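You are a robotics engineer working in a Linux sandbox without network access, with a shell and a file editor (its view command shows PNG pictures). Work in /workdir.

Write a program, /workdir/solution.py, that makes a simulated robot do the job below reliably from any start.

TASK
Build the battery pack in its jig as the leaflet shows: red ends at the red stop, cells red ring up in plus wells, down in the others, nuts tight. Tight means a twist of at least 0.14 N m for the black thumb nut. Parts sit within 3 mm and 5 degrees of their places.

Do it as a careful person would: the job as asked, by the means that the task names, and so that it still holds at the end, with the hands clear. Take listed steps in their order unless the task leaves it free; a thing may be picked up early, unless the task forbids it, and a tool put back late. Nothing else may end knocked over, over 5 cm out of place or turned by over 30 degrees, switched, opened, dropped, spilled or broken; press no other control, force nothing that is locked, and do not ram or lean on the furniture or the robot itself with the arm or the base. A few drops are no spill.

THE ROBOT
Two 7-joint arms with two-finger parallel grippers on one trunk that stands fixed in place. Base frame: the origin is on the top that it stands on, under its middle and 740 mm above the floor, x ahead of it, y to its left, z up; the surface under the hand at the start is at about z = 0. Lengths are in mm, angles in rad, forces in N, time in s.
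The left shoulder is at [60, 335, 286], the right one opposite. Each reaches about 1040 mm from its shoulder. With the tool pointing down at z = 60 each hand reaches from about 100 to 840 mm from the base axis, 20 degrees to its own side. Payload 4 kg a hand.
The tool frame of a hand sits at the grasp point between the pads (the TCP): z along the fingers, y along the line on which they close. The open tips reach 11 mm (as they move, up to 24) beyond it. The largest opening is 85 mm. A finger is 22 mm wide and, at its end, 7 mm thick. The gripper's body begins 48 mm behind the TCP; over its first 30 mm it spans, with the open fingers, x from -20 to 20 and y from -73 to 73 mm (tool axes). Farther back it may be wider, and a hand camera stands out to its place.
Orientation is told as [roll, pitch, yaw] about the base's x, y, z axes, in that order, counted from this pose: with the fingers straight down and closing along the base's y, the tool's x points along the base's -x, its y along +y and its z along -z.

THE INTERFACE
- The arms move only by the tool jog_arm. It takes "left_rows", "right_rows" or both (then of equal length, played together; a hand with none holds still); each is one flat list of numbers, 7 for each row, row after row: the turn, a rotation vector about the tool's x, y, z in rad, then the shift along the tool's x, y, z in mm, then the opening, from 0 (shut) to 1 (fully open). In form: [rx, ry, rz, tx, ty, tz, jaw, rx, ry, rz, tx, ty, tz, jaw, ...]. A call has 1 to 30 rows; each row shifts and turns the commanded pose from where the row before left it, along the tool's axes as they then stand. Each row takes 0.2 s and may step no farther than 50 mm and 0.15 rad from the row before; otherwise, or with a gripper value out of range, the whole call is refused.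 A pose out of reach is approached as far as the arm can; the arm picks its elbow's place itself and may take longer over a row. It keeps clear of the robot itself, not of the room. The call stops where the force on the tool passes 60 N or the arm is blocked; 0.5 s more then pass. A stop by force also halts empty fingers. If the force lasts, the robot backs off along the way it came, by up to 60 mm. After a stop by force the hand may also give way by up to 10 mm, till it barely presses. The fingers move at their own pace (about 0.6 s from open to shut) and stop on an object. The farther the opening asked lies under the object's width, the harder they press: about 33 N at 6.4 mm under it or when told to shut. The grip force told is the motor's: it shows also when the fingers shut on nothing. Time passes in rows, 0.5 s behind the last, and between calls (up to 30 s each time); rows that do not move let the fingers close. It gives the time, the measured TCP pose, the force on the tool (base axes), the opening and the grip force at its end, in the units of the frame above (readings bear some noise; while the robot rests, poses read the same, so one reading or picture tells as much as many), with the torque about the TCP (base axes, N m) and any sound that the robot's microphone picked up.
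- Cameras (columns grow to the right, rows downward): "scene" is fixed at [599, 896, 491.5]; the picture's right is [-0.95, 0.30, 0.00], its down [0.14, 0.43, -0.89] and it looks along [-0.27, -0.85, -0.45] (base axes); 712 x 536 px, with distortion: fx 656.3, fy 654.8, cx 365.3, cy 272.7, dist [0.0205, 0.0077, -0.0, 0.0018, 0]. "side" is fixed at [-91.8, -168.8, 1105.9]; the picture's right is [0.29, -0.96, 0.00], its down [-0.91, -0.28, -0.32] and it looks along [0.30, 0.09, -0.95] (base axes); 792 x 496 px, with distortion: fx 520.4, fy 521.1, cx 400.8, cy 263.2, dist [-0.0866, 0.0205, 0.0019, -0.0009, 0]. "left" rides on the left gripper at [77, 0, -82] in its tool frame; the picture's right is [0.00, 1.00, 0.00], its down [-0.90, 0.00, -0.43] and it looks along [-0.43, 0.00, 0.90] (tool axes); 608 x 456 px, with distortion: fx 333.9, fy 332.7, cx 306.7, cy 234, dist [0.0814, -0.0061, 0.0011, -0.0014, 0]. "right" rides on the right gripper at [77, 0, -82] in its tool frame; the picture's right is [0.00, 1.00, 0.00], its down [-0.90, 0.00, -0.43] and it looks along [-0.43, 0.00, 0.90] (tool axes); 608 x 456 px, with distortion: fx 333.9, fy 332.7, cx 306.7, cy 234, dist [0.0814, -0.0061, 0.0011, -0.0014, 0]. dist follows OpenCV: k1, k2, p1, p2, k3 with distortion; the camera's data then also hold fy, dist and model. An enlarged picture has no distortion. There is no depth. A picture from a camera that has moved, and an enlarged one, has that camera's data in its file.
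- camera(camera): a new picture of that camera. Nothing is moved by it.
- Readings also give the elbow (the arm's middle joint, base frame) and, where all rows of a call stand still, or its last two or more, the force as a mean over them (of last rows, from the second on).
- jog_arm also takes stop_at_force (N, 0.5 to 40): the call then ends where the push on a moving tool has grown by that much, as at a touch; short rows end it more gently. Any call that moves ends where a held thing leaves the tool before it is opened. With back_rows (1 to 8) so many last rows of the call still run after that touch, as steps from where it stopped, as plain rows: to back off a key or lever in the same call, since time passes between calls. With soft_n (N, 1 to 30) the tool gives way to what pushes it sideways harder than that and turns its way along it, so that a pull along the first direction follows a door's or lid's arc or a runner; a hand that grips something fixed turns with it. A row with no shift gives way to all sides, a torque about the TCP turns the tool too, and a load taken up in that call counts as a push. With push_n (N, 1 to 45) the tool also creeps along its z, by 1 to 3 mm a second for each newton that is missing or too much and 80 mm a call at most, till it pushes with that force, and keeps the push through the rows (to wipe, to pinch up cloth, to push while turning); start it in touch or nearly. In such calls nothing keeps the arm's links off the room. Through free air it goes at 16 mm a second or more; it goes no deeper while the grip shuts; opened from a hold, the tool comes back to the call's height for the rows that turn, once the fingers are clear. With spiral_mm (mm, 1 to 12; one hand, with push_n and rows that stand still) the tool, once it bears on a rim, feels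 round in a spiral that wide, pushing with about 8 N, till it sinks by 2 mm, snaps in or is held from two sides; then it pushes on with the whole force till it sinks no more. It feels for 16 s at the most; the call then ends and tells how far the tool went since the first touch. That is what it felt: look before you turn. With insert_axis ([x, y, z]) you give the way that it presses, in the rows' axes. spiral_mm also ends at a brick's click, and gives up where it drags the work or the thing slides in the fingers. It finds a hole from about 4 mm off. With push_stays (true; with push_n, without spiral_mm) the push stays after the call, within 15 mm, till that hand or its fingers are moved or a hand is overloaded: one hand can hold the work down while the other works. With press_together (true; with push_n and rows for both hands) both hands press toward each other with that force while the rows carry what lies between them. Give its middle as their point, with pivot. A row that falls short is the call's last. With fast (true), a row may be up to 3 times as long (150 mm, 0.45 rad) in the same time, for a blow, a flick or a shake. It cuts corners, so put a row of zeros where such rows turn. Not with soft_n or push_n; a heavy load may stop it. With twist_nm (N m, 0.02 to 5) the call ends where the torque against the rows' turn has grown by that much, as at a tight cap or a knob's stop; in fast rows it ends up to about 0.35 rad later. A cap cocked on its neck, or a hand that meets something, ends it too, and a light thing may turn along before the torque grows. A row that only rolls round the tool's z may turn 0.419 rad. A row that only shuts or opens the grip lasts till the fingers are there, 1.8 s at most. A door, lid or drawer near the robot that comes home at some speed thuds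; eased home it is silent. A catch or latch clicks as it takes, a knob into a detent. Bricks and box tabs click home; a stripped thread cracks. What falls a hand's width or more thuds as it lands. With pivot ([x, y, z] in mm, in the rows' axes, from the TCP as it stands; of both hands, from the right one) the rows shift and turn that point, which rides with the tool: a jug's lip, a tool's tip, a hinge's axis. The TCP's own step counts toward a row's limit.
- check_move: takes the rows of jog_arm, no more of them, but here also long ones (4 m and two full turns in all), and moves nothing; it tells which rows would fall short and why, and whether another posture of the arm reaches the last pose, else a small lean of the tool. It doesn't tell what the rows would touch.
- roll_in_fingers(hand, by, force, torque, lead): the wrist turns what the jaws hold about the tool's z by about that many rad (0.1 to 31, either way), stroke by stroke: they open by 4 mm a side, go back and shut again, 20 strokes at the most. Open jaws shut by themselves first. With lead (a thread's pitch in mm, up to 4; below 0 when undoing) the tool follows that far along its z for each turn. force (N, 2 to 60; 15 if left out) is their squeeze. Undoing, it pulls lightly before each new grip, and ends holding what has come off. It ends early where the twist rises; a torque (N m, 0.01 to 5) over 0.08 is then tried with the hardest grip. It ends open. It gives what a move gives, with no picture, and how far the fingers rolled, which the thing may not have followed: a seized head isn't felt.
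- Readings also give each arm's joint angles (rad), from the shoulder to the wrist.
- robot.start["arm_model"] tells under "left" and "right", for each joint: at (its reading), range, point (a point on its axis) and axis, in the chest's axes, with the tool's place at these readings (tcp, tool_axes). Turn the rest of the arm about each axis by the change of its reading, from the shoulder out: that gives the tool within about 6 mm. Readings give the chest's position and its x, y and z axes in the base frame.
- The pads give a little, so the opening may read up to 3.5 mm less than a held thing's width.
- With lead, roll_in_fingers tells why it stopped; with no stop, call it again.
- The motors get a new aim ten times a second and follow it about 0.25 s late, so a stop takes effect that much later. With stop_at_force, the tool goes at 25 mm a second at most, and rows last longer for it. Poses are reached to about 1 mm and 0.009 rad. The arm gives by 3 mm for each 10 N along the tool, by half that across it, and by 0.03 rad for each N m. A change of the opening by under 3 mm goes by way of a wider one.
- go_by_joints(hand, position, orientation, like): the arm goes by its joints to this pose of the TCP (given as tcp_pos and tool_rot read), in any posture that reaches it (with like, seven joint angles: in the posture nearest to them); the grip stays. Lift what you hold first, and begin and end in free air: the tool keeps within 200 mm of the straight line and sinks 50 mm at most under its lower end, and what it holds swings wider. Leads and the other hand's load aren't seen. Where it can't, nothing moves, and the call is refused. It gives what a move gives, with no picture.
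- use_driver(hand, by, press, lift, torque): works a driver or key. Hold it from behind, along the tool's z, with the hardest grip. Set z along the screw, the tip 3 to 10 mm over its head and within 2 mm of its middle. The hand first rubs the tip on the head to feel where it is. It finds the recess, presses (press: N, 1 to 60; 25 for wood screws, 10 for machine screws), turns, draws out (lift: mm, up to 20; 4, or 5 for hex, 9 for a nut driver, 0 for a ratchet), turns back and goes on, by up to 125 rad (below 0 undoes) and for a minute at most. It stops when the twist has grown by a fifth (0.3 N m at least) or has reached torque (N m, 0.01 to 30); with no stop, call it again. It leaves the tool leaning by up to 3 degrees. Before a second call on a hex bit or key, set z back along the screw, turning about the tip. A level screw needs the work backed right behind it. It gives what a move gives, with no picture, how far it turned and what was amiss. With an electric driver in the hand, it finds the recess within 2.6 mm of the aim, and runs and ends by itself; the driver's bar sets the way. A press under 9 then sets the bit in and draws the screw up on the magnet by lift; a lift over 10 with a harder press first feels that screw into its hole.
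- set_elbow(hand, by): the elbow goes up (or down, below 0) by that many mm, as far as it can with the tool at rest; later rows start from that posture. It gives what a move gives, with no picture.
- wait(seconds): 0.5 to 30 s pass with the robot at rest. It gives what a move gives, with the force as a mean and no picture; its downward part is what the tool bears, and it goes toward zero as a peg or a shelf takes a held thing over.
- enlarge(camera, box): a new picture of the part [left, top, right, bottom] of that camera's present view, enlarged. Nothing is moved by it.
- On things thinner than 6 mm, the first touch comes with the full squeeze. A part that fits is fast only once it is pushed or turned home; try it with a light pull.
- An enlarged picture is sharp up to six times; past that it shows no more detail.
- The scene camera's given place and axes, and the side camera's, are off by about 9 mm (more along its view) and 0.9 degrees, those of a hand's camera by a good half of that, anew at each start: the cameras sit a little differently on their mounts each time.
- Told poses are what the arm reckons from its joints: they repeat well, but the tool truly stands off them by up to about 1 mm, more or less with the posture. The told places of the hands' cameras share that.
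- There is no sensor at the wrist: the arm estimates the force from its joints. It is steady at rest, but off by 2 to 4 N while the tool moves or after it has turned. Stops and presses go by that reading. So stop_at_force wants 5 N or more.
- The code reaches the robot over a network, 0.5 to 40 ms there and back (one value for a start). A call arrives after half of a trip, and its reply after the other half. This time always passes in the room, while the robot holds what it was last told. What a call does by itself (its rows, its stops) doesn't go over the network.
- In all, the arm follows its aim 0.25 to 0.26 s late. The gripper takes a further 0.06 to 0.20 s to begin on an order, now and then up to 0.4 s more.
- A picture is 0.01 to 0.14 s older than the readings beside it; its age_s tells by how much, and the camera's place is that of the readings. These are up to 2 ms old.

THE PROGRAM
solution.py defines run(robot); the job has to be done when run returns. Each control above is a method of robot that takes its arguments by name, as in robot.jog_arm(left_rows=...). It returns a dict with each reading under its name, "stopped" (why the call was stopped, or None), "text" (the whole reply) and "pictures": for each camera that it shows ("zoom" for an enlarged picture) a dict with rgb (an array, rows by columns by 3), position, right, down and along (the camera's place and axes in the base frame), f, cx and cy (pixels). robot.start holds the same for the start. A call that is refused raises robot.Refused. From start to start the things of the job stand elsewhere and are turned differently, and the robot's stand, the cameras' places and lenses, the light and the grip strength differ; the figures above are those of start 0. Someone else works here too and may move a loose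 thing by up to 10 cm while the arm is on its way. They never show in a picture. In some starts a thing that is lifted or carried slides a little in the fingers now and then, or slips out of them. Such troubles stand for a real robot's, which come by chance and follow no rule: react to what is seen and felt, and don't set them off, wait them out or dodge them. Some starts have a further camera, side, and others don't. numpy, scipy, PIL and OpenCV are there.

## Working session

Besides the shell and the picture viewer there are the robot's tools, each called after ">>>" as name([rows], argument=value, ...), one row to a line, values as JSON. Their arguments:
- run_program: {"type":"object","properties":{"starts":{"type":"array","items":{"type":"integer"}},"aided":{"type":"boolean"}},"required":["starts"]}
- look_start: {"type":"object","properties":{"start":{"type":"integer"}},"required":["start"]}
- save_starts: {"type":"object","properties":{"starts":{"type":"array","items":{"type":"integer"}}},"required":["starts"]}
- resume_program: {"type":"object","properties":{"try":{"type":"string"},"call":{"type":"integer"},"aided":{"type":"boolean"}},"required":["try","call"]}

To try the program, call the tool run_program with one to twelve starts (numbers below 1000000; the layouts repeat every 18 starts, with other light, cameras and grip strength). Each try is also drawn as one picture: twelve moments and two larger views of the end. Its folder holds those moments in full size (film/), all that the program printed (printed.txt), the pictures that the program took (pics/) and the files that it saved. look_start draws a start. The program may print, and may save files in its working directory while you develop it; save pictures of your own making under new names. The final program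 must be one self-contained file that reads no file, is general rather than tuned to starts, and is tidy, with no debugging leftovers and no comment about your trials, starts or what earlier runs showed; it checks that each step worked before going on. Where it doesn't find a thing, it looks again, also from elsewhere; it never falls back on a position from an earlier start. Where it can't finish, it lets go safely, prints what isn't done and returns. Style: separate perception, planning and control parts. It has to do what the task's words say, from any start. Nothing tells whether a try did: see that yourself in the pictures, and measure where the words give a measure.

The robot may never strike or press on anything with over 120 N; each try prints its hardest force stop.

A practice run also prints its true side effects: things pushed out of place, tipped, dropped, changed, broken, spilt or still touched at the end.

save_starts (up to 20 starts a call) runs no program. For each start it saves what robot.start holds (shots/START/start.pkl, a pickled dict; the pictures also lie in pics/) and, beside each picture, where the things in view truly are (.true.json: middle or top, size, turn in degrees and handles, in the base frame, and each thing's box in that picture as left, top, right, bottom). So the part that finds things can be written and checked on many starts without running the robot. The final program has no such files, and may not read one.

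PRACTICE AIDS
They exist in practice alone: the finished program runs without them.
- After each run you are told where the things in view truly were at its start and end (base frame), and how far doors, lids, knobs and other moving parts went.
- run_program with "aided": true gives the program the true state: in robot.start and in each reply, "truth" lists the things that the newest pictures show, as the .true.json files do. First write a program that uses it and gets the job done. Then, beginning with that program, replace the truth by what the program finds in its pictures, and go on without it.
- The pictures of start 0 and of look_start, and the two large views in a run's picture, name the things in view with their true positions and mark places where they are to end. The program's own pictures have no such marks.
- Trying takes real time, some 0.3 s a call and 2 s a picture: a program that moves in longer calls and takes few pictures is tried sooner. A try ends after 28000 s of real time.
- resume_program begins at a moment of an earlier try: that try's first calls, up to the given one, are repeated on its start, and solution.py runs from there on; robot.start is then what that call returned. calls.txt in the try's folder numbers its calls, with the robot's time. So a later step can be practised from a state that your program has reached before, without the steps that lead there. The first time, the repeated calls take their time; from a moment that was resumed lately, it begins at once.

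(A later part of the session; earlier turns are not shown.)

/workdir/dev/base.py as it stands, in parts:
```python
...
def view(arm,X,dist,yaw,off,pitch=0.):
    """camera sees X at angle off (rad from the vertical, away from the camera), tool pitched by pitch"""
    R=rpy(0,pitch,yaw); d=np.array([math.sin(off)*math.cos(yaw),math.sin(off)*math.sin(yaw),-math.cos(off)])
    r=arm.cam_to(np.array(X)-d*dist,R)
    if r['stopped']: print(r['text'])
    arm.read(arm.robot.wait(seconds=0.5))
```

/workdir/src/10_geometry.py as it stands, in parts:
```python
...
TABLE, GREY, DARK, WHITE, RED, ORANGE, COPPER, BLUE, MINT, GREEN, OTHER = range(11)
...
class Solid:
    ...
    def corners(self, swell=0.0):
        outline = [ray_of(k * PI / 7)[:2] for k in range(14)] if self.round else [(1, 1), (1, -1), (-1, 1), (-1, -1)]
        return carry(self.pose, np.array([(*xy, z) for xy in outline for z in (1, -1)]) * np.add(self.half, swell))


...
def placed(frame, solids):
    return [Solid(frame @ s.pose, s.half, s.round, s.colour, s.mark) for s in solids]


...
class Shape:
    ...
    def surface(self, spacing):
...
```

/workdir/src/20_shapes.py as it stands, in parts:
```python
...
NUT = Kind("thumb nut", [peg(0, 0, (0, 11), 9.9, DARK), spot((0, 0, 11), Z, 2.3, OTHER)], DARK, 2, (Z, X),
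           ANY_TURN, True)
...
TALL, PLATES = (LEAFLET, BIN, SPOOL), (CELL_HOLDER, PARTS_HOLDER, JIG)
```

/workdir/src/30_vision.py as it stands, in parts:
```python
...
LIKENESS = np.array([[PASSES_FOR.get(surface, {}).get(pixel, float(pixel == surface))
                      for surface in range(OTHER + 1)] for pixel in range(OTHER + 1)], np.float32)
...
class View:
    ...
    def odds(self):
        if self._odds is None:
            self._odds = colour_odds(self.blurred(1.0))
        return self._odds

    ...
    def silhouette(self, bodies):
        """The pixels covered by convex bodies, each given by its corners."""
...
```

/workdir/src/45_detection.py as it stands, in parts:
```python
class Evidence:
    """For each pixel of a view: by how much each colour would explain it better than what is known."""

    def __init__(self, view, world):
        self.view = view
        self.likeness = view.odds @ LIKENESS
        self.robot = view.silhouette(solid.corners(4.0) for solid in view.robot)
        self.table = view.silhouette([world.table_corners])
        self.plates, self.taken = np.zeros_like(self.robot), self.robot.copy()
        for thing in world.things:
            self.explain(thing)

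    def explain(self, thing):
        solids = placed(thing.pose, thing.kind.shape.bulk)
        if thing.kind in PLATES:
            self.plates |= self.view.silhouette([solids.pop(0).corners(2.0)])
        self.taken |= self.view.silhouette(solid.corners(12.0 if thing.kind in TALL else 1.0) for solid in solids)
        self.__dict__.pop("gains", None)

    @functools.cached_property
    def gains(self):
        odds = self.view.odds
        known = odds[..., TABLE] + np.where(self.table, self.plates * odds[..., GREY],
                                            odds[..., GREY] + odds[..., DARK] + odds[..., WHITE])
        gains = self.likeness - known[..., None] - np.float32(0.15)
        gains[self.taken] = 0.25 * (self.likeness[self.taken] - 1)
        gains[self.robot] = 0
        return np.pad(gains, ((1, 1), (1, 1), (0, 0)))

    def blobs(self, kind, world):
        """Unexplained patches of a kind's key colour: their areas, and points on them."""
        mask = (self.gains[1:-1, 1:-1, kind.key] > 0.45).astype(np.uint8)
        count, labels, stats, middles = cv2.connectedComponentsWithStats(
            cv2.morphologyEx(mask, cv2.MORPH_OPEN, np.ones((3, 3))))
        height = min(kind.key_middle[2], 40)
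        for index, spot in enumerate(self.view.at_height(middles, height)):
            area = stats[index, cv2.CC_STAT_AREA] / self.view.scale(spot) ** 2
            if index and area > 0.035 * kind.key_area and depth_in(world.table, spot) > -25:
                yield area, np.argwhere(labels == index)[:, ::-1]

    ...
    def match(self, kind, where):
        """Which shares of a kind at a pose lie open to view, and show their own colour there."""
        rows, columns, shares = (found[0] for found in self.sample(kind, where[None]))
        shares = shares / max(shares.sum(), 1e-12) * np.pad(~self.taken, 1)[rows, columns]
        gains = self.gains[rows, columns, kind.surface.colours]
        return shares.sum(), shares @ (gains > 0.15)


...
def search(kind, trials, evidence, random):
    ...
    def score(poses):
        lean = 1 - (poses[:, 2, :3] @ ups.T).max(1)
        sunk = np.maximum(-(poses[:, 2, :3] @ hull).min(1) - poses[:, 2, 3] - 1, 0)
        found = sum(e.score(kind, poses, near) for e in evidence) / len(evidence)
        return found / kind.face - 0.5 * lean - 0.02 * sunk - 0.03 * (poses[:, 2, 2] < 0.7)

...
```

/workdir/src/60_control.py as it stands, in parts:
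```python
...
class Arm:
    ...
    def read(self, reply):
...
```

```bash
cd /workdir && cat src/60_control.py dev/exp4.py dev/off.py dev/t_detect.py
```

```text
# =============================================================================
# Control: the arms and their cameras
# =============================================================================

class Setback(Exception):
    """A step did not work out, and may be tried again after a new look."""


class Arm:
    def __init__(self, robot, side):
        self.robot, self.side = robot, side
        start = robot.start
        chest = pose(np.transpose(start["chest axes"]), start["chest position"])
        self.chain = Chain(start["arm_model"][side], chest)
        self.tones, self.mount = [], np.eye(4)
        self.held, self.grip, self.moves = None, None, 0
        self.read(start)
        self.jaw, self.home, self.settled = min(1.0, self.opening / FULL_OPENING), self.joints, True

    def read(self, reply):
        def value(name):
            return np.array(reply[f"{self.side}_{name}"], float)

        self.pose = pose(Rotation.from_euler("xyz", value("tool_rot")).as_matrix() @ DOWN, value("tcp_pos"))
        self.joints, self.force, self.opening = value("joint angles"), value("force"), float(value("gripper_width"))
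        self.stopped = reply.get("stopped")
        self.short = any("out of reach" in key for key in reply)
        self.reply = reply

    def after(self, reply):
        self.read(reply)
        self.moves, self.settled = self.moves + 1, False
        return reply

    def load(self):
        """Points on the held thing, in the tool frame."""
        return carry(inv(self.grip.pose), self.held.kind.skin) if self.held else None

    def solids(self):
        return placed(self.pose, hand_solids(self.opening)) + self.chain.solids(self.joints, 0)[-3:]

    def cargo(self):
        return placed(self.pose @ inv(self.grip.pose), self.held.kind.solids) if self.held else []

    def ground(self):
        """Points over which the room is surely free: under the arm, and round its shoulder."""
        elbow, wrist, tool = self.chain.forward(self.joints)
        rings = ((self.chain.shoulder, 125), (self.chain.shoulder * [1, 0, 1] - 200 * X, 100), (elbow, 70),
                 (wrist, 90), (tool[:3, 3], 125))
        return np.array([middle + radius * ray_of(k * PI / 6) for middle, radius in rings for k in range(12)])

    def parked(self):
        return self.chain.solids(self.home, FULL_OPENING)

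    def holding(self):
        return abs(self.opening - self.grip.width + 1.5) < 4.5

    # ---- moving ----

    def rows(self, rows, **options):
        flat = [float(number) for row in rows for number in (*row, self.jaw)]
        return self.after(self.robot.jog_arm(**{f"{self.side}_rows": flat}, **options))

    def jog(self, goal, step=35.0, **options):
        """Goes straight to a pose; tells whether it got there without a stop."""
        change = between(self.pose, goal)
        count = max(1, math.ceil(max(norm(change[:3]) / step, norm(change[3:]) / 0.12)))
        hops = [inv(a) @ b for a, b in itertools.pairwise(moved(self.pose, change * k / count) for k in range(count + 1))]
        for first in range(0, count, 30):
            self.rows([np.r_[vector_of(hop), hop[:3, 3]] for hop in hops[first:first + 30]], **options)
            if self.stopped or self.short:
                return False
        return True

    def set_opening(self, opening):
        jaw = float(np.clip(opening / FULL_OPENING, 0, 1))
        if abs(jaw - self.jaw) > 0.005:
            self.jaw = jaw
            self.rows([np.zeros(6)])

    def swing_to(self, joints, depth=0):
        """Goes to a posture along the straight line in joint angles, in hops that keep close to their chords."""
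        tools = self.chain.forward(np.linspace(self.joints, joints, 9))[2]
        places = tools[:, :3, 3]
        bulge = np.linalg.norm(places - np.linspace(places[0], places[-1], 9), axis=1).max()
        sag = min(places[0, 2], places[-1, 2]) - places[:, 2].min()
        if (bulge < 150 and sag < 35) or depth > 2:
            try:
                self.after(self.robot.go_by_joints(
                    hand=self.side, position=places[-1].tolist(), like=np.asarray(joints).tolist(),
                    orientation=Rotation.from_matrix(tools[-1, :3, :3] @ DOWN).as_euler("xyz").tolist()))
                return not self.stopped
            except self.robot.Refused:
                if depth > 2:
                    return all(self.jog(tool) for tool in tools[2::2])
        return self.swing_to((self.joints + joints) / 2, depth + 1) and self.swing_to(joints, depth + 1)

    def settle(self):
        if not self.settled:
            self.read(self.robot.wait(seconds=0.5))
            self.settled = True

    # ---- looking ----

    def picture(self, box=None):
        """A view of the whole field of the hand's camera, or of a part of it."""
        self.settle()
        edges = [int(edge) for edge in ((0, 0, *CAMERA_SIZE) if box is None else box)]
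        shot = self.robot.enlarge(camera=self.side, box=edges)["pictures"]["zoom"]
        if box is None and len(self.tones) < 9 and (tone := table_tone(shot["rgb"])) is not None:
            self.tones.append(tone)
        view = View(shot, np.median(self.tones or [TABLE_RGB], axis=0), self.mount, (self.side, self.moves))
        self.pose = view.told @ inv(CAMERA)
        return view

    def close_up(self, points, rim=8.0):
        """An enlarged view around points, or None where they are out of sight."""
        local = carry(inv(self.pose @ CAMERA @ self.mount), points)
        depths = np.maximum(local[:, 2:], 30)
        pixels = local[:, :2] / depths * CAMERA_FOCAL + CAMERA_SIZE / 2
        low = np.maximum((pixels - rim * CAMERA_FOCAL / depths).min(0) - 6, 0)
        high = np.minimum((pixels + rim * CAMERA_FOCAL / depths).max(0) + 6, CAMERA_SIZE)
        if (high - low).min() < 20:
            return None
        half = CAMERA_SIZE / 2 * max(0.17, ((high - low) / CAMERA_SIZE).max())
        middle = np.clip((low + high) / 2, half, CAMERA_SIZE - half)
        return self.picture(np.r_[middle - half, middle + half])
exec(open('/workdir/dev/tools.py').read())
def log(*a): print(*a,file=open('log.txt','a'))
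def run(robot):
    arms=[Arm(robot,s) for s in ('left','right')]
    W=World(np.vstack([a.ground() for a in arms])); plan=Planner(W,arms); out=[]
    real=robot.enlarge; shots=[]
    class R:
        def __getattr__(s,k): return getattr(robot,k)
        def enlarge(s,**k): r=real(**k); shots.append(r['pictures']['zoom']); return r
    for a in arms: a.robot=R()
    def shot(arm,fingers):
        v=arm.picture(); v.robot=[s for a in arms for s in a.solids()]+plan.fixtures(); W.chart(v)
        rec=dict(side=arm.side,shot=shots[-1],state=[(a.pose,a.joints,a.opening) for a in arms],fingers=[])
        if fingers:
            for b in ([0,290,221,456],[387,290,608,456]): arm.picture(b); rec['fingers'].append(shots[-1])
        out.append(rec)
    def travel(arm,joints,stay=False):
        other=plan.other(arm)
        if np.abs(joints-arm.joints).max()<.02: return True
        ways=plan.route(arm,joints,plan.scenery(extra=other.solids()))
        if not stay and np.abs(other.joints-other.home).max()>.05 and (ways is None or len(ways)>1 or plan.clearance(arm,joints,arm.opening,Shape(other.solids()))[0]<35):
            travel(other,other.home,True); ways=plan.route(arm,joints,plan.scenery(extra=other.solids()))
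        log('travel',arm.side,None if ways is None else len(ways),arm.chain.forward(joints)[2][:3,3].round(),joints.round(2))
        if ways is None: return False
        for w in ways:
            if not arm.swing_to(w): log(arm.reply['text']); return False
        return True
    for a in arms: a.jog(shift(0,0,max(0,390-a.pose[2,3]))@a.pose)
    for a in arms: shot(a,True)
    for k in range(16):
        for a in arms: a.home=plan.home(a)
        spots=W.unsearched(); spots=spots[np.min([np.linalg.norm((spots-a.chain.shoulder)[:,:2],axis=1) for a in arms],0)<950]
        t=time.process_time(); found=plan.lookout(spots,25); log('spots',len(spots),'%.1fs'%(time.process_time()-t))
        if not found: break
        if not travel(*found): W.searched|=in_sight(found[0].chain.forward(found[1])[2]@CAMERA,W.GRID); continue
        shot(found[0],sum(r['side']==found[0].side for r in out)<3)
    pickle.dump(dict(views=out,start={k:v for k,v in robot.start.items() if k!='pictures'},table=W.table,seen=W.table_seen,searched=W.searched,ground=W.robot_ground),open('survey.pkl','wb'))
import glob,pickle,warnings
for f in sorted(glob.glob('/workdir/src/*.py')): exec(compile(open(f).read(),f,'exec'))
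exec(open('/workdir/dev/tools.py').read())
def P(x,y,z,yaw=0,pitch=0): return shift(x,y,z)@turn(Z,math.radians(yaw))@turn(Y,math.radians(pitch))
class FakeRobot:
    class Refused(Exception): pass
    def __init__(s,n): s.start=load(f'/workdir/shots/{n}/start.pkl')
    def camera(s,camera): return s.start
import os
NAMES={'case':CASE,'frame':FRAME,'board':BOARD,'cover':COVER,'cell':CELL,'link':LINK,'nut':NUT,'leaflet':LEAFLET,'bin':BIN,'reel':SPOOL}
def truth(n):
    T={}
    for f in glob.glob(f'/workdir/shots/{n%18}/pics/*.true.json')+glob.glob(f'/workdir/shots/{n%18+18}/pics/*.true.json'):
        d=json.load(open(f)); d=d if isinstance(d,list) else d.get('things',d)
        for t in d:
            k=CELL_HOLDER if t['name']=='cell holder' else PARTS_HOLDER if 'holder' in t['name'] else NAMES[t['name'].split()[-1]]
            if not any(k is a and norm(np.subtract(c,t['centre']))<6 for a,c in T): T[(k,tuple(t['centre']))]=t
    return [(k,t) for (k,_),t in T.items()]
def survey(n,cache=True):
    d=load(glob.glob(f'/workdir/runs/01[123]_start{n}/survey.pkl')[0]); r=FakeRobot.__new__(FakeRobot); r.start=d['start']
    arms=[Arm(r,s) for s in('left','right')]; W=World(d['ground']); plan=Planner(W,arms); views=[]
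    tones={a.side:np.median([t for t in (table_tone(r['shot']['rgb']) for r in d['views'] if r['side']==a.side) if t is not None][:9],axis=0) for a in arms}
    f=f'/workdir/tmp/mount{n}.pkl'
    if cache and os.path.exists(f): M=load(f)
    else:
        M={s:camera_mount([(View(r['shot'],tones[s]),[View(p,tones[s]) for p in r['fingers']]) for r in d['views'] if r['side']==s and r['fingers']]) for s in tones}; pickle.dump(M,open(f,'wb'))
    for a in arms: a.mount=M[a.side][1]; a.tones=[tones[a.side]]
    for k,r in enumerate(d['views']):
        for a,st in zip(arms,r['state']): a.pose,a.joints,a.opening=st
        v=View(r['shot'],tones[r['side']],M[r['side']][1],k); v.robot=[s for a in arms for s in a.solids()]+plan.fixtures(); W.chart(v); views.append(v)
    return W,plan,arms,views,M
COL=np.array([(60,70,20),(128,128,128),(0,0,0),(255,255,255),(0,0,255),(0,160,255),(0,70,160),(255,0,0),(170,255,120),(0,160,0),(255,0,255)],np.uint8)
exec(open('dev/off.py').read())
ORDER=(LEAFLET,BIN,CELL_HOLDER,PARTS_HOLDER,JIG,CASE,COVER,FRAME,BOARD,SPOOL,CELL,LINK,NUT)
def centre(t):
    k=t.kind.skin; return carry(t.pose,(k.min(0)+k.max(0))/2)
def compare(n,W):
    out=[]; left=list(W.things); worst=0
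    for k,t in truth(n):
        c=[x for x in left if x.kind is k]; b=min(c,key=lambda x:norm(centre(x)-t['centre'])) if c else None
        if b is None or norm(centre(b)-t['centre'])>40: out.append(f"MISS {k.name} {t['centre']}"); continue
        left.remove(b); e=centre(b)-t['centre']; tilt=math.degrees(math.acos(np.clip(b.pose[2,2],-1,1)))
        dy=math.degrees(wrap(heading(b.pose)-math.radians(t['yaw'])))
        if k in(FRAME,COVER,LINK,PARTS_HOLDER,BIN,CELL_HOLDER): dy=(dy+90)%180-90
        if k in(BIN,CELL_HOLDER): dy=(dy+45)%90-45
        if k.round: dy=0
        if norm(e)>(3 if k in PARTS else 6) or abs(dy)>3 or abs(tilt-t['tilt'])>(4 if k.size>100 else 8): out.append(f"{k.name} {np.round(e)} yaw{dy:.0f} tilt {tilt:.0f}/{t['tilt']}")
    out+=[f"EXTRA {x.kind.name} {centre(x).round()}" for x in left if x.kind in PARTS or x.kind is LEAFLET]
    out+=[f"NO {k.name}" for k in ORDER if not W.of(k) and k not in PARTS]
    return out
if __name__=='__main__':
  for n in map(int,[a for a in sys.argv[1:] if a[0]!='-']):
    W,plan,arms,views,M=survey(n); t=time.process_time(); DEBUG.clear(); detect(W,views,ORDER)
    print(n,'%.0fs'%(time.process_time()-t),'; '.join(compare(n,W)),flush=True); pickle.dump([(t.kind.name,t.pose) for t in W.things],open(f'tmp/world{n}.pkl','wb'))
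    if '-v' in sys.argv:
        for d in DEBUG: print('   ',*d)
    if '-p' in sys.argv:
        for v in views: v.blockers=Shape(v.robot)
        sheet([overlay(v,[Guess(t.kind.shape,t.pose,None) for t in W.things]) for v in views[:9]],3,'tmp/a.png')
```

```bash
cd /workdir && cat dev/exp3.py
```

```text
import pickle, os, time
exec(open('/workdir/dev/tools.py').read())
def log(*a): print(*a,flush=True)
def fmt(step): return str(np.round(step*[1,1,1,1e3,1e3,1e3],2))
def rel(a,b): return between(np.eye(4),inv(a)@b)
def P(x,y,z,yaw=0,pitch=0): return shift(x,y,z)@turn(Z,math.radians(yaw))@turn(Y,math.radians(pitch))
class Job:
    def __init__(self, robot):
        self.robot=robot; self.n=0
        self.arms=[Arm(robot,s) for s in ('left','right')]
        self.world=World(np.array([[-300,-480,0],[-300,480,0],[790,680,0],[790,-680,0],[-80,680,0],[-80,-680,0.]]))
        self.world.table=self.world.room
        self.plan=Planner(self.world,self.arms)
    def dump(self,name,views,guesses):
        self.n+=1
        sheet([overlay(v,guesses) for v in views],len(views),f'd{self.n:03d}_{name}.png')
        pickle.dump(([(v.rgb.astype(np.float16),v.focal,v.centre,v.told,v.pose,v.station) for v in views],[g.pose for g in guesses]),open(f'd{self.n:03d}_{name}.pkl','wb'))
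    def calibrate(self,arm):
        views=[arm.picture(),arm.picture([0,290,221,456]),arm.picture([387,290,608,456])]
        for v in views: v.wobble=(7,.01)
        g=Guess(OPEN_FINGERS,arm.pose,[.001]*3+[1e-6]*3); fit([g],views[:1],10)
        for v in views[1:]: v.pose=v.told@inv(views[0].told)@views[0].pose
        fit([g],views[1:],1.5); arm.mount=inv(views[1].told)@views[1].pose; log(arm.side,'mount',fmt(rel(np.eye(4),arm.mount)),g.support)
    def bodies(self,arm):
        return arm.solids()+(placed(arm.pose@inv(arm.grip.pose),arm.held.kind.solids) if arm.held else [])
    def travel(self,arm,joints,stay=False):
        other=self.plan.other(arm)
        if np.abs(joints-arm.joints).max()<.02: return
        t=time.process_time()
        ways=self.plan.route(arm,joints,self.plan.scenery(extra=self.bodies(other)))
        if not stay and np.abs(other.joints-other.home).max()>.05 and (ways is None or len(ways)>1 or self.plan.clearance(arm,joints,arm.opening,Shape(other.solids()))[0]<35):
            self.travel(other,other.home,True); ways=self.plan.route(arm,joints,self.plan.scenery(extra=self.bodies(other)))
        log('travel',arm.side,None if ways is None else len(ways),'%.2fs'%(time.process_time()-t),arm.chain.forward(joints)[2][:3,3].round(),joints.round(2))
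        if ways is None: raise Setback('no route')
        for w in ways:
            if not arm.swing_to(w): log(arm.reply['text']); raise Setback('stopped')
        if np.abs(arm.joints-joints).max()>.03: log('  posture off',arm.joints-joints)
    def screens(self,views,without):
        b=Shape([s for a in self.arms for s in a.solids() if True]+self.world.solids(without))
        for v in views: v.blockers=b
    def refine(self,thing,views,span,spread=(4,4,3,.08,.08,.08)):
        if thing.pose[2,2]>.9999: spread=(4,4,.5,.003,.003,.08)
        g=Guess(thing.kind.shape,thing.pose,spread)
        for v in views: v.blockers=Shape(v.robot+self.world.solids([thing]))
        fit([g],views,span); log(' refine',thing.kind.name,fmt(between(thing.pose,g.pose)),'sup %.2f n %d'%(g.support,g.count),fmt(g.doubt)); thing.pose=g.pose; self.dump('refine',views,[g])
    def zoom(self,arm,points,rim=8):
        v=arm.close_up(points,rim)
        if v: v.robot=[s for a in self.arms for s in a.solids()]
        return v
    def pick(self,thing,allowed):
        p=self.plan.picks(thing,self.arms,allowed); arm=p.reach.arm
        arm.set_opening(FULL_OPENING); self.travel(arm,p.reach.joints)
        v1=self.zoom(arm,thing.skin); self.refine(thing,[v1],5)
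        tool=thing.pose@p.twin@p.grip.pose
        arm.jog(self.plan.descents(tool[None],55 if thing.kind is not CASE else 75)[0]); v2=self.zoom(arm,thing.skin); self.refine(thing,[v1,v2],2)
        tool=thing.pose@p.twin@p.grip.pose
        arm.set_opening(p.reach.opening)
        arm.jog(self.plan.descents(tool[None],25)[0]); ok=arm.jog(tool,4,stop_at_force=10); log(' descended',ok,arm.stopped,fmt(between(tool,arm.pose)),arm.force)
        arm.set_opening(0); log(' shut',arm.opening,arm.reply[arm.side+'_gripper_force'],arm.force)
        arm.held=thing; arm.grip=Grip(inv(thing.pose@p.twin)@arm.pose,p.grip.width); self.world.things.remove(thing)
        arm.jog(shift(0,0,25)@arm.pose,8); arm.jog(p.reach.hover); log(' lifted',arm.opening,arm.stopped)
        self.inhand(arm); return arm
    def held_guess(self,arm): return Guess(arm.held.kind.shape,arm.pose@inv(arm.grip.pose),(4,.6,4,.01,.08,.01),arm.pose)
    def inhand(self,arm):
        v=self.zoom(arm,carry(arm.pose,arm.load())); v.wobble=(.05,.0002); v.blockers=Shape(v.robot); g=self.held_guess(arm); old=g.pose; fit([g],[v],4)
        log(' inhand',fmt(rel(old,g.pose)),'sup %.2f n %d'%(g.support,g.count),fmt(g.doubt)); self.dump('inhand',[v],[g]); arm.grip.pose=inv(g.pose)@arm.pose
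    def handover(self,giver,seat):
        t=time.process_time(); h=self.plan.handover(giver,giver.held.kind,giver.grip,seat); taker=h.reach.arm; log('handover %.1fs'%(time.process_time()-t))
        self.travel(giver,h.joints); taker.set_opening(FULL_OPENING); self.travel(taker,h.reach.joints,True)
        own=self.zoom(giver,carry(giver.pose,giver.load())); g=self.held_guess(giver); v=self.zoom(taker,carry(g.pose,giver.held.kind.skin))
        own.wobble=(.05,.0002); v.wobble=(1.2,.004); own.blockers=v.blockers=Shape(v.robot); seen=v.pose.copy(); old=g.pose; fit([g],[own,v],4); self.dump('handover',[own,v],[g])
        log(' seen',fmt(rel(old,g.pose)),fmt(between(seen,v.pose)),g.support)
        part=seen@inv(v.pose)@g.pose; tool=part@h.grip.pose
        taker.jog(tool@shift(-35*Z)); taker.set_opening(h.reach.opening); ok=taker.jog(tool,4,stop_at_force=10); log(' in',ok,taker.force)
        taker.set_opening(0); log(' shut',taker.opening,taker.force,giver.force)
        taker.held,taker.grip=giver.held,Grip(inv(part)@taker.pose,h.grip.width); giver.set_opening(giver.grip.width+16); giver.held=None
        giver.jog(giver.pose@shift(-70*Z)); log(' apart',taker.opening,giver.stopped); giver.set_opening(FULL_OPENING); self.inhand(taker); return taker
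    def align(self,arm,eye,base,seat,lift,span,name):
        kind=arm.held.kind
        arm.settle(); pts=carry(arm.pose,arm.load()); goal=carry(base.pose@seat,kind.skin)
        own=self.zoom(arm,np.vstack([pts,base.skin])); own2=self.zoom(arm,pts); own.wobble=own2.wobble=(.05,.0002); pts=carry(arm.pose,arm.load())
        side=self.zoom(eye,np.vstack([pts,base.skin])); side.wobble=(1.2,.004)
        views=[own,own2,side]; res=[]
        for vs in (views[:2],views):
            for v in vs: v.blockers=Shape(v.robot+self.world.solids([base])); v.pose=v.told@(arm.mount if v is not side else eye.mount)
            g=self.held_guess(arm); b=Guess(base.kind.shape,base.pose,(1.5,1.5,.6,.002,.002,.01)); fit([g,b],vs,span)
            e=rel(b.pose@seat,g.pose); res.append(e); log(' ',name,len(vs),'part in seat',fmt(e),'sup %.2f %.2f n %d %d'%(g.support,b.support,g.count,b.count),'base moved',fmt(between(base.pose,b.pose)))
        self.dump(name,views,[g,b]); arm.grip.pose=inv(g.pose)@arm.pose
        return b.pose,g.pose
    def roll(self,arm,by,torque):
        arm.after(self.robot.roll_in_fingers(hand=arm.side,by=by,force=15,torque=torque,lead=.7)); arm.jaw=arm.opening/FULL_OPENING
        log(' roll',arm.pose[:3,3],arm.joints[6],arm.opening,arm.reply[arm.side+'_moment'],{k:v for k,v in arm.reply.items() if not k.startswith(('left_','right_','text','pictures','chest'))})
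    def regrip(self,arm,nut):
        grip=NUT.grips[6]; self.world.things.remove(nut); r=self.plan.put(arm,NUT,grip,pose(None,nut.pose[:3,3])); self.world.things.append(nut)
        arm.set_opening(FULL_OPENING); self.travel(arm,r.joints); v=self.zoom(arm,nut.skin,25); self.refine(nut,[v],3,(3,3,1,.02,.02,.001))
        tool=pose(r.tool[:3,:3],nut.pose[:3,3]+grip.pose[:3,3]); arm.set_opening(30); arm.jog(shift(0,0,15)@tool); arm.jog(tool,4,stop_at_force=10); log(' at',arm.pose[:3,3],arm.stopped)
        for k in range(2): self.roll(arm,30,.2)
        arm.set_opening(0); arm.settle(); log(arm.reply[arm.side+'_moment'])
        for k in range(4):
            arm.rows([np.r_[0,0,.03,0,0,0]],twist_nm=.25); arm.settle(); log('   twist',arm.joints[6],arm.reply[arm.side+'_moment'],arm.stopped)
            if abs(arm.reply[arm.side+'_moment'][2])>.26: break
        arm.set_opening(30); arm.jog(r.hover); arm.set_opening(FULL_OPENING); v=self.zoom(arm,nut.skin,60); self.refine(nut,[v],3,(3,3,1,.02,.02,.001))
        log([t for t in self.robot.camera(camera=arm.side).get('truth',[])])
    def put(self,arm,base,seat,entry,miss=(0,0,0)):
        kind=arm.held.kind; r=self.plan.put(arm,kind,arm.grip,base.pose@seat); eye=self.plan.other(arm); thing=arm.held
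        twin=inv(base.pose@seat)@r.tool@inv(arm.grip.pose); seat=seat@twin
        self.travel(arm,r.joints)
        low=shift(0,0,entry+6)@r.tool; extra=arm.solids()+placed(low,hand_solids(arm.opening))+placed(r.tool,hand_solids(arm.opening+20))
        t=time.process_time(); targets=carry(low@inv(arm.grip.pose),kind.skin[::max(1,len(kind.skin)//40)])
        vp=self.plan.viewpoint([eye],targets,(300,360,430),1.0,[unit(targets.mean(0)-carry(low,CAMERA[:3,3]))],extra,need=.3); log('observer %.1fs'%(time.process_time()-t))
        eye.set_opening(FULL_OPENING); self.travel(eye,vp[1],True)
        def goto(b,g,h,**kw): return arm.jog(shift(0,0,h)@b@shift(miss[0],miss[1],0)@seat@turn(Z,miss[2])@inv(g)@arm.pose,**kw)
        arm.jog(shift(0,0,entry+22)@r.tool)
        b,g=self.align(arm,eye,base,seat,0,4,'high'); goto(b,g,entry+5)
        b,g=self.align(arm,eye,base,seat,0,1.5,'low'); goto(b,g,entry+3)
        goal=b@seat@arm.grip.pose
        ok=arm.jog(shift(0,0,-(entry+3+8))@arm.pose,1.5,stop_at_force=8); log(' insert',ok,arm.stopped,'tool vs seat',fmt(between(goal,arm.pose)),arm.force,arm.opening); log('   ',arm.reply['text'][:300].replace('\n',' | '))
        b,g=self.align(arm,eye,base,seat,0,2,'in')
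        if between(goal,arm.pose)[2]>6:
            arm.rows([np.zeros(6)]*2,push_n=10,spiral_mm=3); log(' spiral',fmt(between(goal,arm.pose)),arm.reply['text'][:500].replace('\n',' | '))
            b,g=self.align(arm,eye,base,seat,0,2,'in2')
        if kind is NUT:
            for k in range(3):
                self.roll(arm,30,.2)
                if arm.stopped: break
            g=arm.pose@inv(arm.grip.pose)
        arm.set_opening(arm.grip.width+9); arm.held=None
        arm.jog(shift(0,0,30)@arm.pose,10); arm.jog(r.hover); arm.set_opening(FULL_OPENING)
        thing.pose=g; thing.seated=True; pts=np.vstack([thing.skin,base.skin]); views=[self.zoom(arm,pts),self.zoom(eye,pts)]; views[1].wobble=(1.2,.004)
        for v in views: v.blockers=Shape(v.robot+self.world.solids([base]))
        G=Guess(kind.shape,g,(2,2,3,.03,.03,.02)); B=Guess(base.kind.shape,b,(1.5,1.5,.6,.002,.002,.01)); fit([G,B],views,3); self.dump('seated',views,[G,B])
        log(' SEATED',kind.name,fmt(rel(B.pose@seat,G.pose)),'sup %.2f %.2f'%(G.support,B.support)); thing.pose=G.pose; base.pose=B.pose; self.world.things.append(thing)
def run(robot):
    J=Job(robot); W=J.world
    case=Thing(CASE,P(502.5,-379,4,-161,-2.7)); jig=Thing(JIG,P(360,-10,0,-90))
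    cells=[Thing(CELL,P(*p)) for p in ((489,116,0),(395,200,6),(494,190,6),(415,289,6),(415,370,6),(570,433,0))]
    links=[Thing(LINK,P(329,411,0,-28)),Thing(LINK,P(459,414,0,24)),Thing(LINK,P(205,372,3,8,-9))]; nuts=[Thing(NUT,P(192,28,0)),Thing(NUT,P(140,175,0))]
    frame,board,cover=Thing(FRAME,P(473,-58,0,77)),Thing(BOARD,P(291,-301,18,78)),Thing(COVER,P(148,-220,4,174,2.4))
    W.things=[case,jig,frame,board,cover,Thing(LEAFLET,P(665,-18,0,-81)),Thing(CELL_HOLDER,P(360,270,0)),Thing(BIN,P(680,570,0,3))]+cells+links+nuts
    for a in J.arms: a.home=J.plan.home(a); log(a.side,a.home)
    steps=[(case,jig,shift(0,0,8),16)]+[(c,case,shift(WELL_X[k],0,4),32) for c,k in zip(cells,(0,2,4))]+[(c,case,shift(WELL_X[k],0,74.5)@turn(X,PI),32) for c,k in zip(cells[3:],(1,3,5))]
    steps+=[(frame,case,shift(0,0,59.6),50)]+[(l,case,shift(x,0,74.5),6) for l,x in zip(links,POCKET_X)]+[(board,case,shift(0,0,89),20),(cover,case,shift(0,0,82.2),14)]+[(n,case,shift(x,0,102.2),7) for n,x in zip(nuts,(84,-84))]
    first=0
    if robot.start['clock']>1:
        first=14
        for a,m in zip(J.arms,([-3.75,-3.89,-4.8,3.85e-3,7.25e-3,-0.8e-3],[-1.88,2.14,-2.48,4.03e-3,-8.36e-3,3.42e-3])): a.mount=moved(np.eye(4),np.array(m))
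        for thing,base,seat,entry in steps[:first]: thing.pose=base.pose@seat
    arm=J.arms[1]; arm.jaw=0; J.roll(arm,17,.06); nuts[0].pose=shift(0,0,1)@nuts[0].pose; arm.set_opening(30); arm.jog(shift(0,0,60)@arm.pose)
    for k,(thing,base,seat,entry) in list(enumerate(steps))[first:]:
        log('====',k,thing.kind.name,'clock',J.arms[0].reply['clock'],J.arms[1].reply['clock'],'cpu %.0f'%time.process_time())
        S=base.pose@seat; flip=seat[2,2]<0
        def allowed(arm,grip):
            if flip: return 0 if arm.side=='left' else None
            return 3*lean_of(S@grip.pose) if J.plan.put(arm,thing.kind,grip,S) else None
        arm=J.pick(thing,allowed)
        if flip: arm=J.handover(arm,S)
        J.put(arm,base,seat,entry)
    J.regrip(arm,nuts[0]); J.regrip(arm,nuts[1])
```

```bash
cd /workdir && cat dev/tools.py | head -70; ls runs; for d in runs/011_*; do stat -c '%n %w %y' $d/survey.pkl | cut -c1-120; done; grep -h "refine\|inhand\|SEATED" runs/00[5-9]*/printed.txt | cut -c1-130 | awk 'NR%3==0' | head -40
```

```text
import pickle,glob,json,time,sys
np.set_printoptions(precision=2,suppress=True,linewidth=170)
def load(f): return pickle.load(open(f,'rb'))
def overlay(view,guesses,zoomf=1,gamma=.7):
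    im=(255*(view.rgb.clip(0,255)/255)**gamma).astype(np.uint8)[:,:,::-1]
    im=cv2.resize(im,None,fx=zoomf,fy=zoomf,interpolation=cv2.INTER_CUBIC).copy()
    for g in guesses:
        pts=visible_edges(view,g,[o for o in guesses if o is not g])[0]
        for u in view.project(carry(g.pose,pts)): cv2.circle(im,tuple(np.round(((u+.5)*zoomf-.5)*16).astype(int).tolist()),12,(0,255,255),-1,cv2.LINE_AA,4)
    return im
def sheet(ims,cols,out,scale=1):
    h=max(i.shape[0] for i in ims); w=max(i.shape[1] for i in ims); rows=-(-len(ims)//cols)
    M=np.zeros((h*rows,w*cols,3),np.uint8)
    for k,i in enumerate(ims): M[k//cols*h:k//cols*h+i.shape[0],k%cols*w:k%cols*w+i.shape[1]]=i
    cv2.imwrite(out,cv2.resize(M,None,fx=scale,fy=scale,interpolation=cv2.INTER_AREA))
def fit_dims(make,dims,free,groups,rounds=(2,1,.5,.3,.3),wobble=(.3,.001),verbose=True,mounts=None):
    """groups: list of [pose, spread, views]; fits dims + poses + station wobble (+ mounts by view.key)"""
    from scipy.optimize import least_squares
    dims=dict(dims); stations=list(dict.fromkeys(v.station for g in groups for v in g[2]))
    keys=list(mounts) if mounts else []
    base={id(v):v.pose.copy() for g in groups for v in g[2]}; p0=[g[0].copy() for g in groups]
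    x=np.r_[[dims[k] for k in free],np.zeros(6*(len(groups)+len(stations)+len(keys)))]; nf=len(free); x0=x.copy()
    SC=np.array([1,1,1,.005,.005,.005])
    def setx(x):
        d=dict(dims); d.update(zip(free,x[:nf])); sh=make(d); t=x[nf:].reshape(-1,6)*SC
        for i,g in enumerate(groups):
            g[0]=moved(p0[i],t[i])
            for v in g[2]:
                b=base[id(v)]
                if keys: b=b@moved(np.eye(4),t[len(groups)+len(stations)+keys.index(v.key)])
                v.pose=moved(b,t[len(groups)+stations.index(v.station)])
        return sh,t
    for span in rounds:
        sh,_=setx(x); M=[]
        for i,g in enumerate(groups):
            for v in g[2]:
                pts,nr,b,a=visible_edges(v,Guess(sh,g[0],None),[])
                if len(pts)<5: continue
                sc=v.scale(g[0][:3,3]); e,tr=find_edges(v,v.project(carry(g[0],pts)),nr,b,a,max(2,span*sc))
                loc=sh.local(pts,slice(None)); over=np.abs(loc)-sh.half[:,None]
                rad=np.hypot(loc[...,0],loc[...,1])-sh.half[:,:1]
                over[sh.round,:,0]=rad[sh.round]; over[sh.round,:,1]=rad[sh.round]
                srt=np.sort(np.abs(over),2); cost=srt[...,0]+srt[...,1]+10*np.maximum(over.max(2),0)-1e-3*np.arange(len(loc))[:,None]
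                k=cost.argmin(0); M.append((i,v,k,loc[k,np.arange(len(k))]/sh.half[k],nr,e,np.sqrt(tr),sc))
        def res(x):
            sh,t=setx(x); out=[]
            for i,v,k,l,nr,e,tr,sc in M:
                p=np.einsum('nij,nj->ni',sh.axes[k],l*sh.half[k])+sh.centres[k]
                r=((v.project(carry(groups[i][0],p))-e)*nr).sum(1)/sc/(span/3)
                out.append(tr*r/np.sqrt(1+r*r)*.5)
            out+=[t[i]/g[1] for i,g in enumerate(groups)]+[(t[len(groups):len(groups)+len(stations)]/np.repeat(wobble,3)).ravel(),(x[:nf]-x0[:nf])/3,(t[len(groups)+len(stations):]/np.repeat((8,.02),3)).ravel()]
            return np.concatenate(out)
        r=least_squares(res,x,max_nfev=6,diff_step=None); x=r.x
    sh,t=setx(x); sd=np.sqrt(np.diag(np.linalg.inv(r.jac.T@r.jac)))
    dims.update(zip(free,x[:nf]))
    if verbose: print(', '.join(f'{k}={dims[k]:.2f}({s:.2f})' for k,s in zip(free,sd)))
    for j,k in enumerate(keys): mounts[k]=mounts[k]@moved(np.eye(4),t[len(groups)+len(stations)+j])
    return dims,sh,t
def ortho(view,frame,xs,ys,res=4,grid=10,gamma=.55):
    gx,gy=np.meshgrid(np.arange(xs[0],xs[1],1/res),np.arange(ys[1],ys[0],-1/res))
    px=view.project(carry(frame,np.stack([gx,gy,0*gx],-1))).astype(np.float32)
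    im=cv2.remap(view.rgb,px,None,cv2.INTER_CUBIC); im=(255*(im.clip(0,255)/255)**gamma).astype(np.uint8)[:,:,::-1].copy(); o=im.copy()
    for x in range(int(math.ceil(xs[0]/grid))*grid,int(xs[1]),grid):
        u=int((x-xs[0])*res); cv2.line(o,(u,0),(u,im.shape[0]),(0,255,255),1)
    for y in range(int(math.ceil(ys[0]/grid))*grid,int(ys[1]),grid):
        v=int((ys[1]-y)*res); cv2.line(o,(0,v),(im.shape[1],v),(0,255,255),1)
    im=cv2.addWeighted(im,.75,o,.25,0)
    for x in range(int(math.ceil(xs[0]/grid/2))*grid*2,int(xs[1]),grid*2): cv2.putText(im,str(x),(int((x-xs[0])*res)-8,12),0,.35,(0,0,255),1)
    for y in range(int(math.ceil(ys[0]/grid))*grid,int(ys[1]),grid): cv2.putText(im,str(y),(0,int((ys[1]-y)*res)+3),0,.35,(0,0,255),1)
    return im
002_start0
003_start0
004_start0
005_start0
005_start18
005_start36
005_start54
007_start0
008_start0
009_start0
010_start0
011_start5
011_start6
012_start0
012_start1
012_start10
012_start11
012_start12
012_start13
012_start2
012_start3
012_start4
012_start7
012_start8
012_start9
013_start14
013_start15
013_start16
013_start17
runs/011_start5/survey.pkl 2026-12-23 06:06:36.938930601 +0000 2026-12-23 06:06:36.954930600 +0000
runs/011_start6/survey.pkl 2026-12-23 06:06:30.454930892 +0000 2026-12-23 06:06:30.466930892 +0000
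 inhand [-0.99  0.37 -0.17 -1.88  3.66  1.85] sup 0.97 n 104 [0.16 0.13 0.15 2.82 2.57 0.47]
 refine cell [-0.01  0.02 -0.16  0.07 -0.54 -2.41] sup 0.84 n 277 [ 0.29  0.29  0.33  1.15  1.14 79.75]
 refine cell [-0.07  0.76  0.59  0.06  1.24  0.04] sup 0.83 n 107 [ 0.51  0.5   0.59  5.8   5.47 80.  ]
 SEATED cell [ 0.32  0.31  0.11  3.82 -9.98  3.26] sup 0.98 0.90
 inhand [-0.19 -0.56 -3.24 -0.54 -3.26 -0.  ] sup 0.76 n 113 [ 0.12  0.14  0.21  1.96  1.61 10.  ]
 refine cell [ 0.14 -0.1  -0.06  0.04 -0.44 -3.07] sup 0.84 n 269 [ 0.28  0.29  0.33  1.21  1.12 79.8 ]
 SEATED cell [  0.23   0.41   0.38 -15.27  -0.23  -1.57] sup 1.00 0.96
 inhand [-0.73 -0.31 -1.33  4.25 -7.32  0.09] sup 0.76 n 120 [ 0.12  0.1   0.19  1.53  1.81 10.  ]
 refine cell [-0.66  0.25  0.5  -0.53  1.52 -0.02] sup 0.86 n 134 [ 0.43  0.43  0.51  1.53  1.53 80.  ]
 inhand [ 0.03  1.15 -1.96 22.02  6.13  0.23] sup 0.92 n 122 [ 0.1   0.47  0.54  5.82 10.    1.57]
 refine cell frame [ 0.02  0.08  0.04  0.09 -0.65 -0.36] sup 1.00 n 592 [ 0.37  0.27  0.27  3.86 13.87  0.85]
 refine cell link [-1.71  1.48 -3.52 58.91 59.63 -9.5 ] sup 0.89 n 145 [ 0.41  0.41  0.92 11.01 30.47  2.31]
 refine cell link [ -0.67   1.     0.3   -0.97   0.54 -10.54] sup 0.79 n 213 [0.41 0.4  0.43 2.48 2.85 1.97]
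 SEATED cell link [  0.28   0.59  -0.6   -3.11   1.8  -13.97] sup 0.88 0.85
 inhand [  0.64  -1.07   0.41   1.4  -31.94  -1.28] sup 0.84 n 97 [0.21 0.14 0.26 4.83 7.07 5.18]
 refine cell link [ 0.72  0.02  1.19  4.64 -3.21  0.35] sup 0.87 n 430 [0.33 0.26 0.38 2.33 5.35 1.41]
 refine balance board [ 0.32  0.73  0.24  1.39 -0.75  5.9 ] sup 0.87 n 311 [0.39 0.38 0.33 2.59 2.96 1.3 ]
 SEATED balance board [ 0.08  0.49  0.78 -3.63 -3.98  0.07] sup 0.95 0.88
 inhand [-0.52  0.98 -1.02 -6.39 23.71  5.22] sup 1.00 n 237 [0.08 0.15 0.13 8.04 2.43 0.63]
 refine thumb nut [-0.07 -0.09 -0.15 -0.08 -0.12 -0.28] sup 0.94 n 189 [ 0.28  0.27  0.3   2.76  2.74 79.99]
 refine thumb nut [ 0.01  1.04  0.12 -0.06  0.11  0.17] sup 0.86 n 88 [ 0.4   0.41  0.4   2.89  2.9  80.  ]
 SEATED thumb nut [   0.28   -0.27    4.86    6.35  -30.59 -717.45] sup 0.92 0.88
```

```bash
cd /workdir && python3 - <<'P'
import re
s=open('src/45_detection.py').read()
a=s.index('class Evidence'); b=s.index('    def blobs')
s=s[:a]+'''class Evidence:
    """For each pixel of a view: by how much each colour would explain it better than what is known."""

    def __init__(self, view, world, without=()):
        self.view = view
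        self.likeness = view.odds @ LIKENESS
        self.robot = view.silhouette(solid.corners(4.0) for solid in view.robot)
        self.taken = np.zeros_like(self.robot)
        self.expected = np.zeros(view.odds.shape, bool)
        self.expected[..., TABLE] = True
        self.expected[..., GREY:WHITE + 1] = ~view.silhouette([world.table_corners])[..., None]
        for thing in world.things:
            if thing not in without:
                self.explain(thing)

    def explain(self, thing):
        kind, solids = thing.kind, placed(thing.pose, thing.kind.shape.bulk)
        if kind in PLATES:
            self.expected[self.view.silhouette([solids.pop(0).corners(2.0)]), GREY] = True
        covered = self.view.silhouette(solid.corners(12.0 if kind in TALL else 1.5) for solid in solids)
        self.expected[covered] |= kind in TALL or (LIKENESS[:, kind.shape.colours[kind.shape.colours < OTHER]] > 0.25).any(1)
        self.taken |= covered
        self.__dict__.pop("gains", None)

    @functools.cached_property
    def gains(self):
        gains = self.likeness - (self.view.odds * self.expected).sum(-1, keepdims=True) - np.float32(0.15)
        gains[self.taken] = np.maximum(gains[self.taken], -0.25)
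        gains[self.robot] = 0
        return np.pad(gains, ((1, 1), (1, 1), (0, 0)))

'''+s[b:]
s=s.replace('''        shares = shares / max(shares.sum(), 1e-12) * np.pad(~self.taken, 1)[rows, columns]
        gains = self.gains[rows, columns, kind.surface.colours]
        return shares.sum(), shares @ (gains > 0.15)''','''        shares = shares / max(shares.sum(), 1e-12)
        agree = self.gains[rows, columns, kind.surface.colours] > 0.15
        return shares @ (agree | np.pad(~self.taken & ~self.robot, 1)[rows, columns]), shares @ agree''')
s=s.replace("- 0.03 * (poses[:, 2, 2] < 0.7)","- (0.12 if kind is NUT else 0.03) * (poses[:, 2, 2] < 0.7)")
open('src/45_detection.py','w').write(s)
P
export OMP_NUM_THREADS=1; (python3 dev/t_detect.py 0 1 2 3 4 5 6 7 8 -v > tmp/d1.txt 2>&1 & python3 dev/t_detect.py 9 10 11 12 13 14 15 16 17 -v > tmp/d2.txt 2>&1; wait); grep -hv '^   ' tmp/d1.txt tmp/d2.txt
```

```text
0 21s thumb nut [ 2. -0.  2.] yaw0 tilt 106/0; thumb nut [1. 0. 2.] yaw0 tilt 112/0; leaflet [-7.  1.  8.] yaw-0 tilt 0/0
1 20s cell link [-1. -1.  4.] yaw-1 tilt 15/0; MISS thumb nut [147.0, 356.0, 6.0]; MISS cell holder [366.0, 379.0, 11.0]; MISS parts holder [339.0, -207.0, 9.0]; MISS thumb nut [72.0, 238.0, 6.0]; EXTRA leaflet [680. 114. 142.]; EXTRA thumb nut [400. 380.  20.]; EXTRA thumb nut [398. 449.  20.]
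2 17s cell link [-1. -2.  2.] yaw-1 tilt 15/0; thumb nut [-1. -3.  4.] yaw0 tilt 90/0; MISS thumb nut [179.0, 251.0, 6.0]; leaflet [-9. -7.  9.] yaw0 tilt 0/0; EXTRA thumb nut [440. 326.  10.]
3 19s MISS thumb nut [201.0, 218.0, 6.0]; parts holder [-0. -2. -7.] yaw-90 tilt 0/0; EXTRA leaflet [636.  91. 141.]; EXTRA thumb nut [ 285. -228.   26.]
4 20s MISS thumb nut [138.0, 545.0, 6.0]; MISS thumb nut [280.0, 302.0, 6.0]; MISS cell holder [360.0, 470.0, 11.0]; EXTRA leaflet [681. 232. 141.]; EXTRA thumb nut [395. 469.  20.]; EXTRA thumb nut [395. 398.  21.]
5 20s cell [ 0. -0.  4.] yaw0 tilt 3/0; cell [ 1. -1.  3.] yaw0 tilt 0/0; cell link [-0.  0.  3.] yaw-0 tilt 9/9; leaflet [-4. -0.  8.] yaw-0 tilt 0/0
6 22s pack cover [-1. -0.  3.] yaw0 tilt 7/9; MISS cell [162.0, 2.0, 41.0]; cell link [ 5. -1. 14.] yaw-4 tilt 3/11; leaflet [ -4. -11.   9.] yaw0 tilt 0/0; parts holder [ 0.  0. -6.] yaw90 tilt 0/0
7 22s MISS cell [425.0, 229.0, 41.0]; MISS cell [454.0, 273.0, 41.0]; MISS thumb nut [214.0, 62.0, 6.0]; EXTRA leaflet [661. -62. 141.]; EXTRA thumb nut [ 438. -373.    7.]
8 17s thumb nut [-1.  1.  0.] yaw0 tilt 103/0; MISS thumb nut [225.0, 251.0, 12.0]; leaflet [-7. -2.  9.] yaw0 tilt 0/0; EXTRA thumb nut [ 248. -274.   27.]
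9 25s cell case [-6.  0.  9.] yaw-0 tilt 9/0; cell link [-0. -0.  8.] yaw1 tilt 29/95; thumb nut [-1. -0.  4.] yaw0 tilt 90/0; parts holder [-1. -0. -7.] yaw-90 tilt 0/0; EXTRA leaflet [653. 245. 142.]
10 21s cell link [1. 1. 0.] yaw-1 tilt 19/0; MISS thumb nut [209.0, 238.0, 6.0]; thumb nut [-1. -1.  3.] yaw0 tilt 75/0; leaflet [-7. -3.  9.] yaw0 tilt 0/0; EXTRA thumb nut [ 362. -188.   16.]
11 20s thumb nut [ 1. -1.  1.] yaw0 tilt 106/0; parts holder [ 1. -1. -6.] yaw90 tilt 0/0; leaflet [-5. -0.  8.] yaw0 tilt 0/0
12 21s thumb nut [ 0. -1.  4.] yaw0 tilt 114/0; leaflet [-7. -5.  9.] yaw-0 tilt 0/0
13 22s cell case [ 4. -0. -1.] yaw-2 tilt 0/0; cell frame [ 4. -3.  6.] yaw1 tilt 3/0; balance board [ 3. -0. -1.] yaw0 tilt 1/0; cell [ 2.  2. -3.] yaw0 tilt 0/0; cell [3. 1. 1.] yaw0 tilt 0/0; MISS thumb nut [179.0, 440.0, 12.0]; MISS thumb nut [139.0, 244.0, 6.0]; leaflet [-3. -7.  9.] yaw0 tilt 0/0; EXTRA thumb nut [ 252. -220.   23.]; EXTRA thumb nut [ 188. -221.   25.]
14 24s MISS thumb nut [324.0, 505.0, 12.0]; MISS thumb nut [130.0, 462.0, 6.0]; MISS cell holder [360.0, 470.0, 11.0]; EXTRA leaflet [640. 242. 142.]; EXTRA thumb nut [466. 540.  22.]; EXTRA thumb nut [395. 399.  21.]
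15 20s cell link [-0.  1. -0.] yaw4 tilt 0/0; thumb nut [0. 1. 3.] yaw0 tilt 90/0; parts holder [ 1.  2. -6.] yaw90 tilt 0/0; EXTRA leaflet [652.  64. 141.]
16 19s balance board [-1.  1.  3.] yaw0 tilt 0/0; pack cover [-2.  1.  2.] yaw-0 tilt 4/4; MISS thumb nut [215.0, 655.0, 9.0]; MISS thumb nut [186.0, 517.0, 12.0]; MISS parts holder [348.0, -145.0, 9.0]; EXTRA leaflet [645. 174. 141.]; EXTRA thumb nut [378. 571.  22.]; EXTRA thumb nut [444. 550.  22.]
17 19s pack cover [ 0. -0.  4.] yaw0 tilt 5/4; cell link [ 0. -1. -0.] yaw1 tilt 0/95; parts holder [-0.  1. -6.] yaw-90 tilt 0/0; EXTRA leaflet [ 672. -382.  141.]
```

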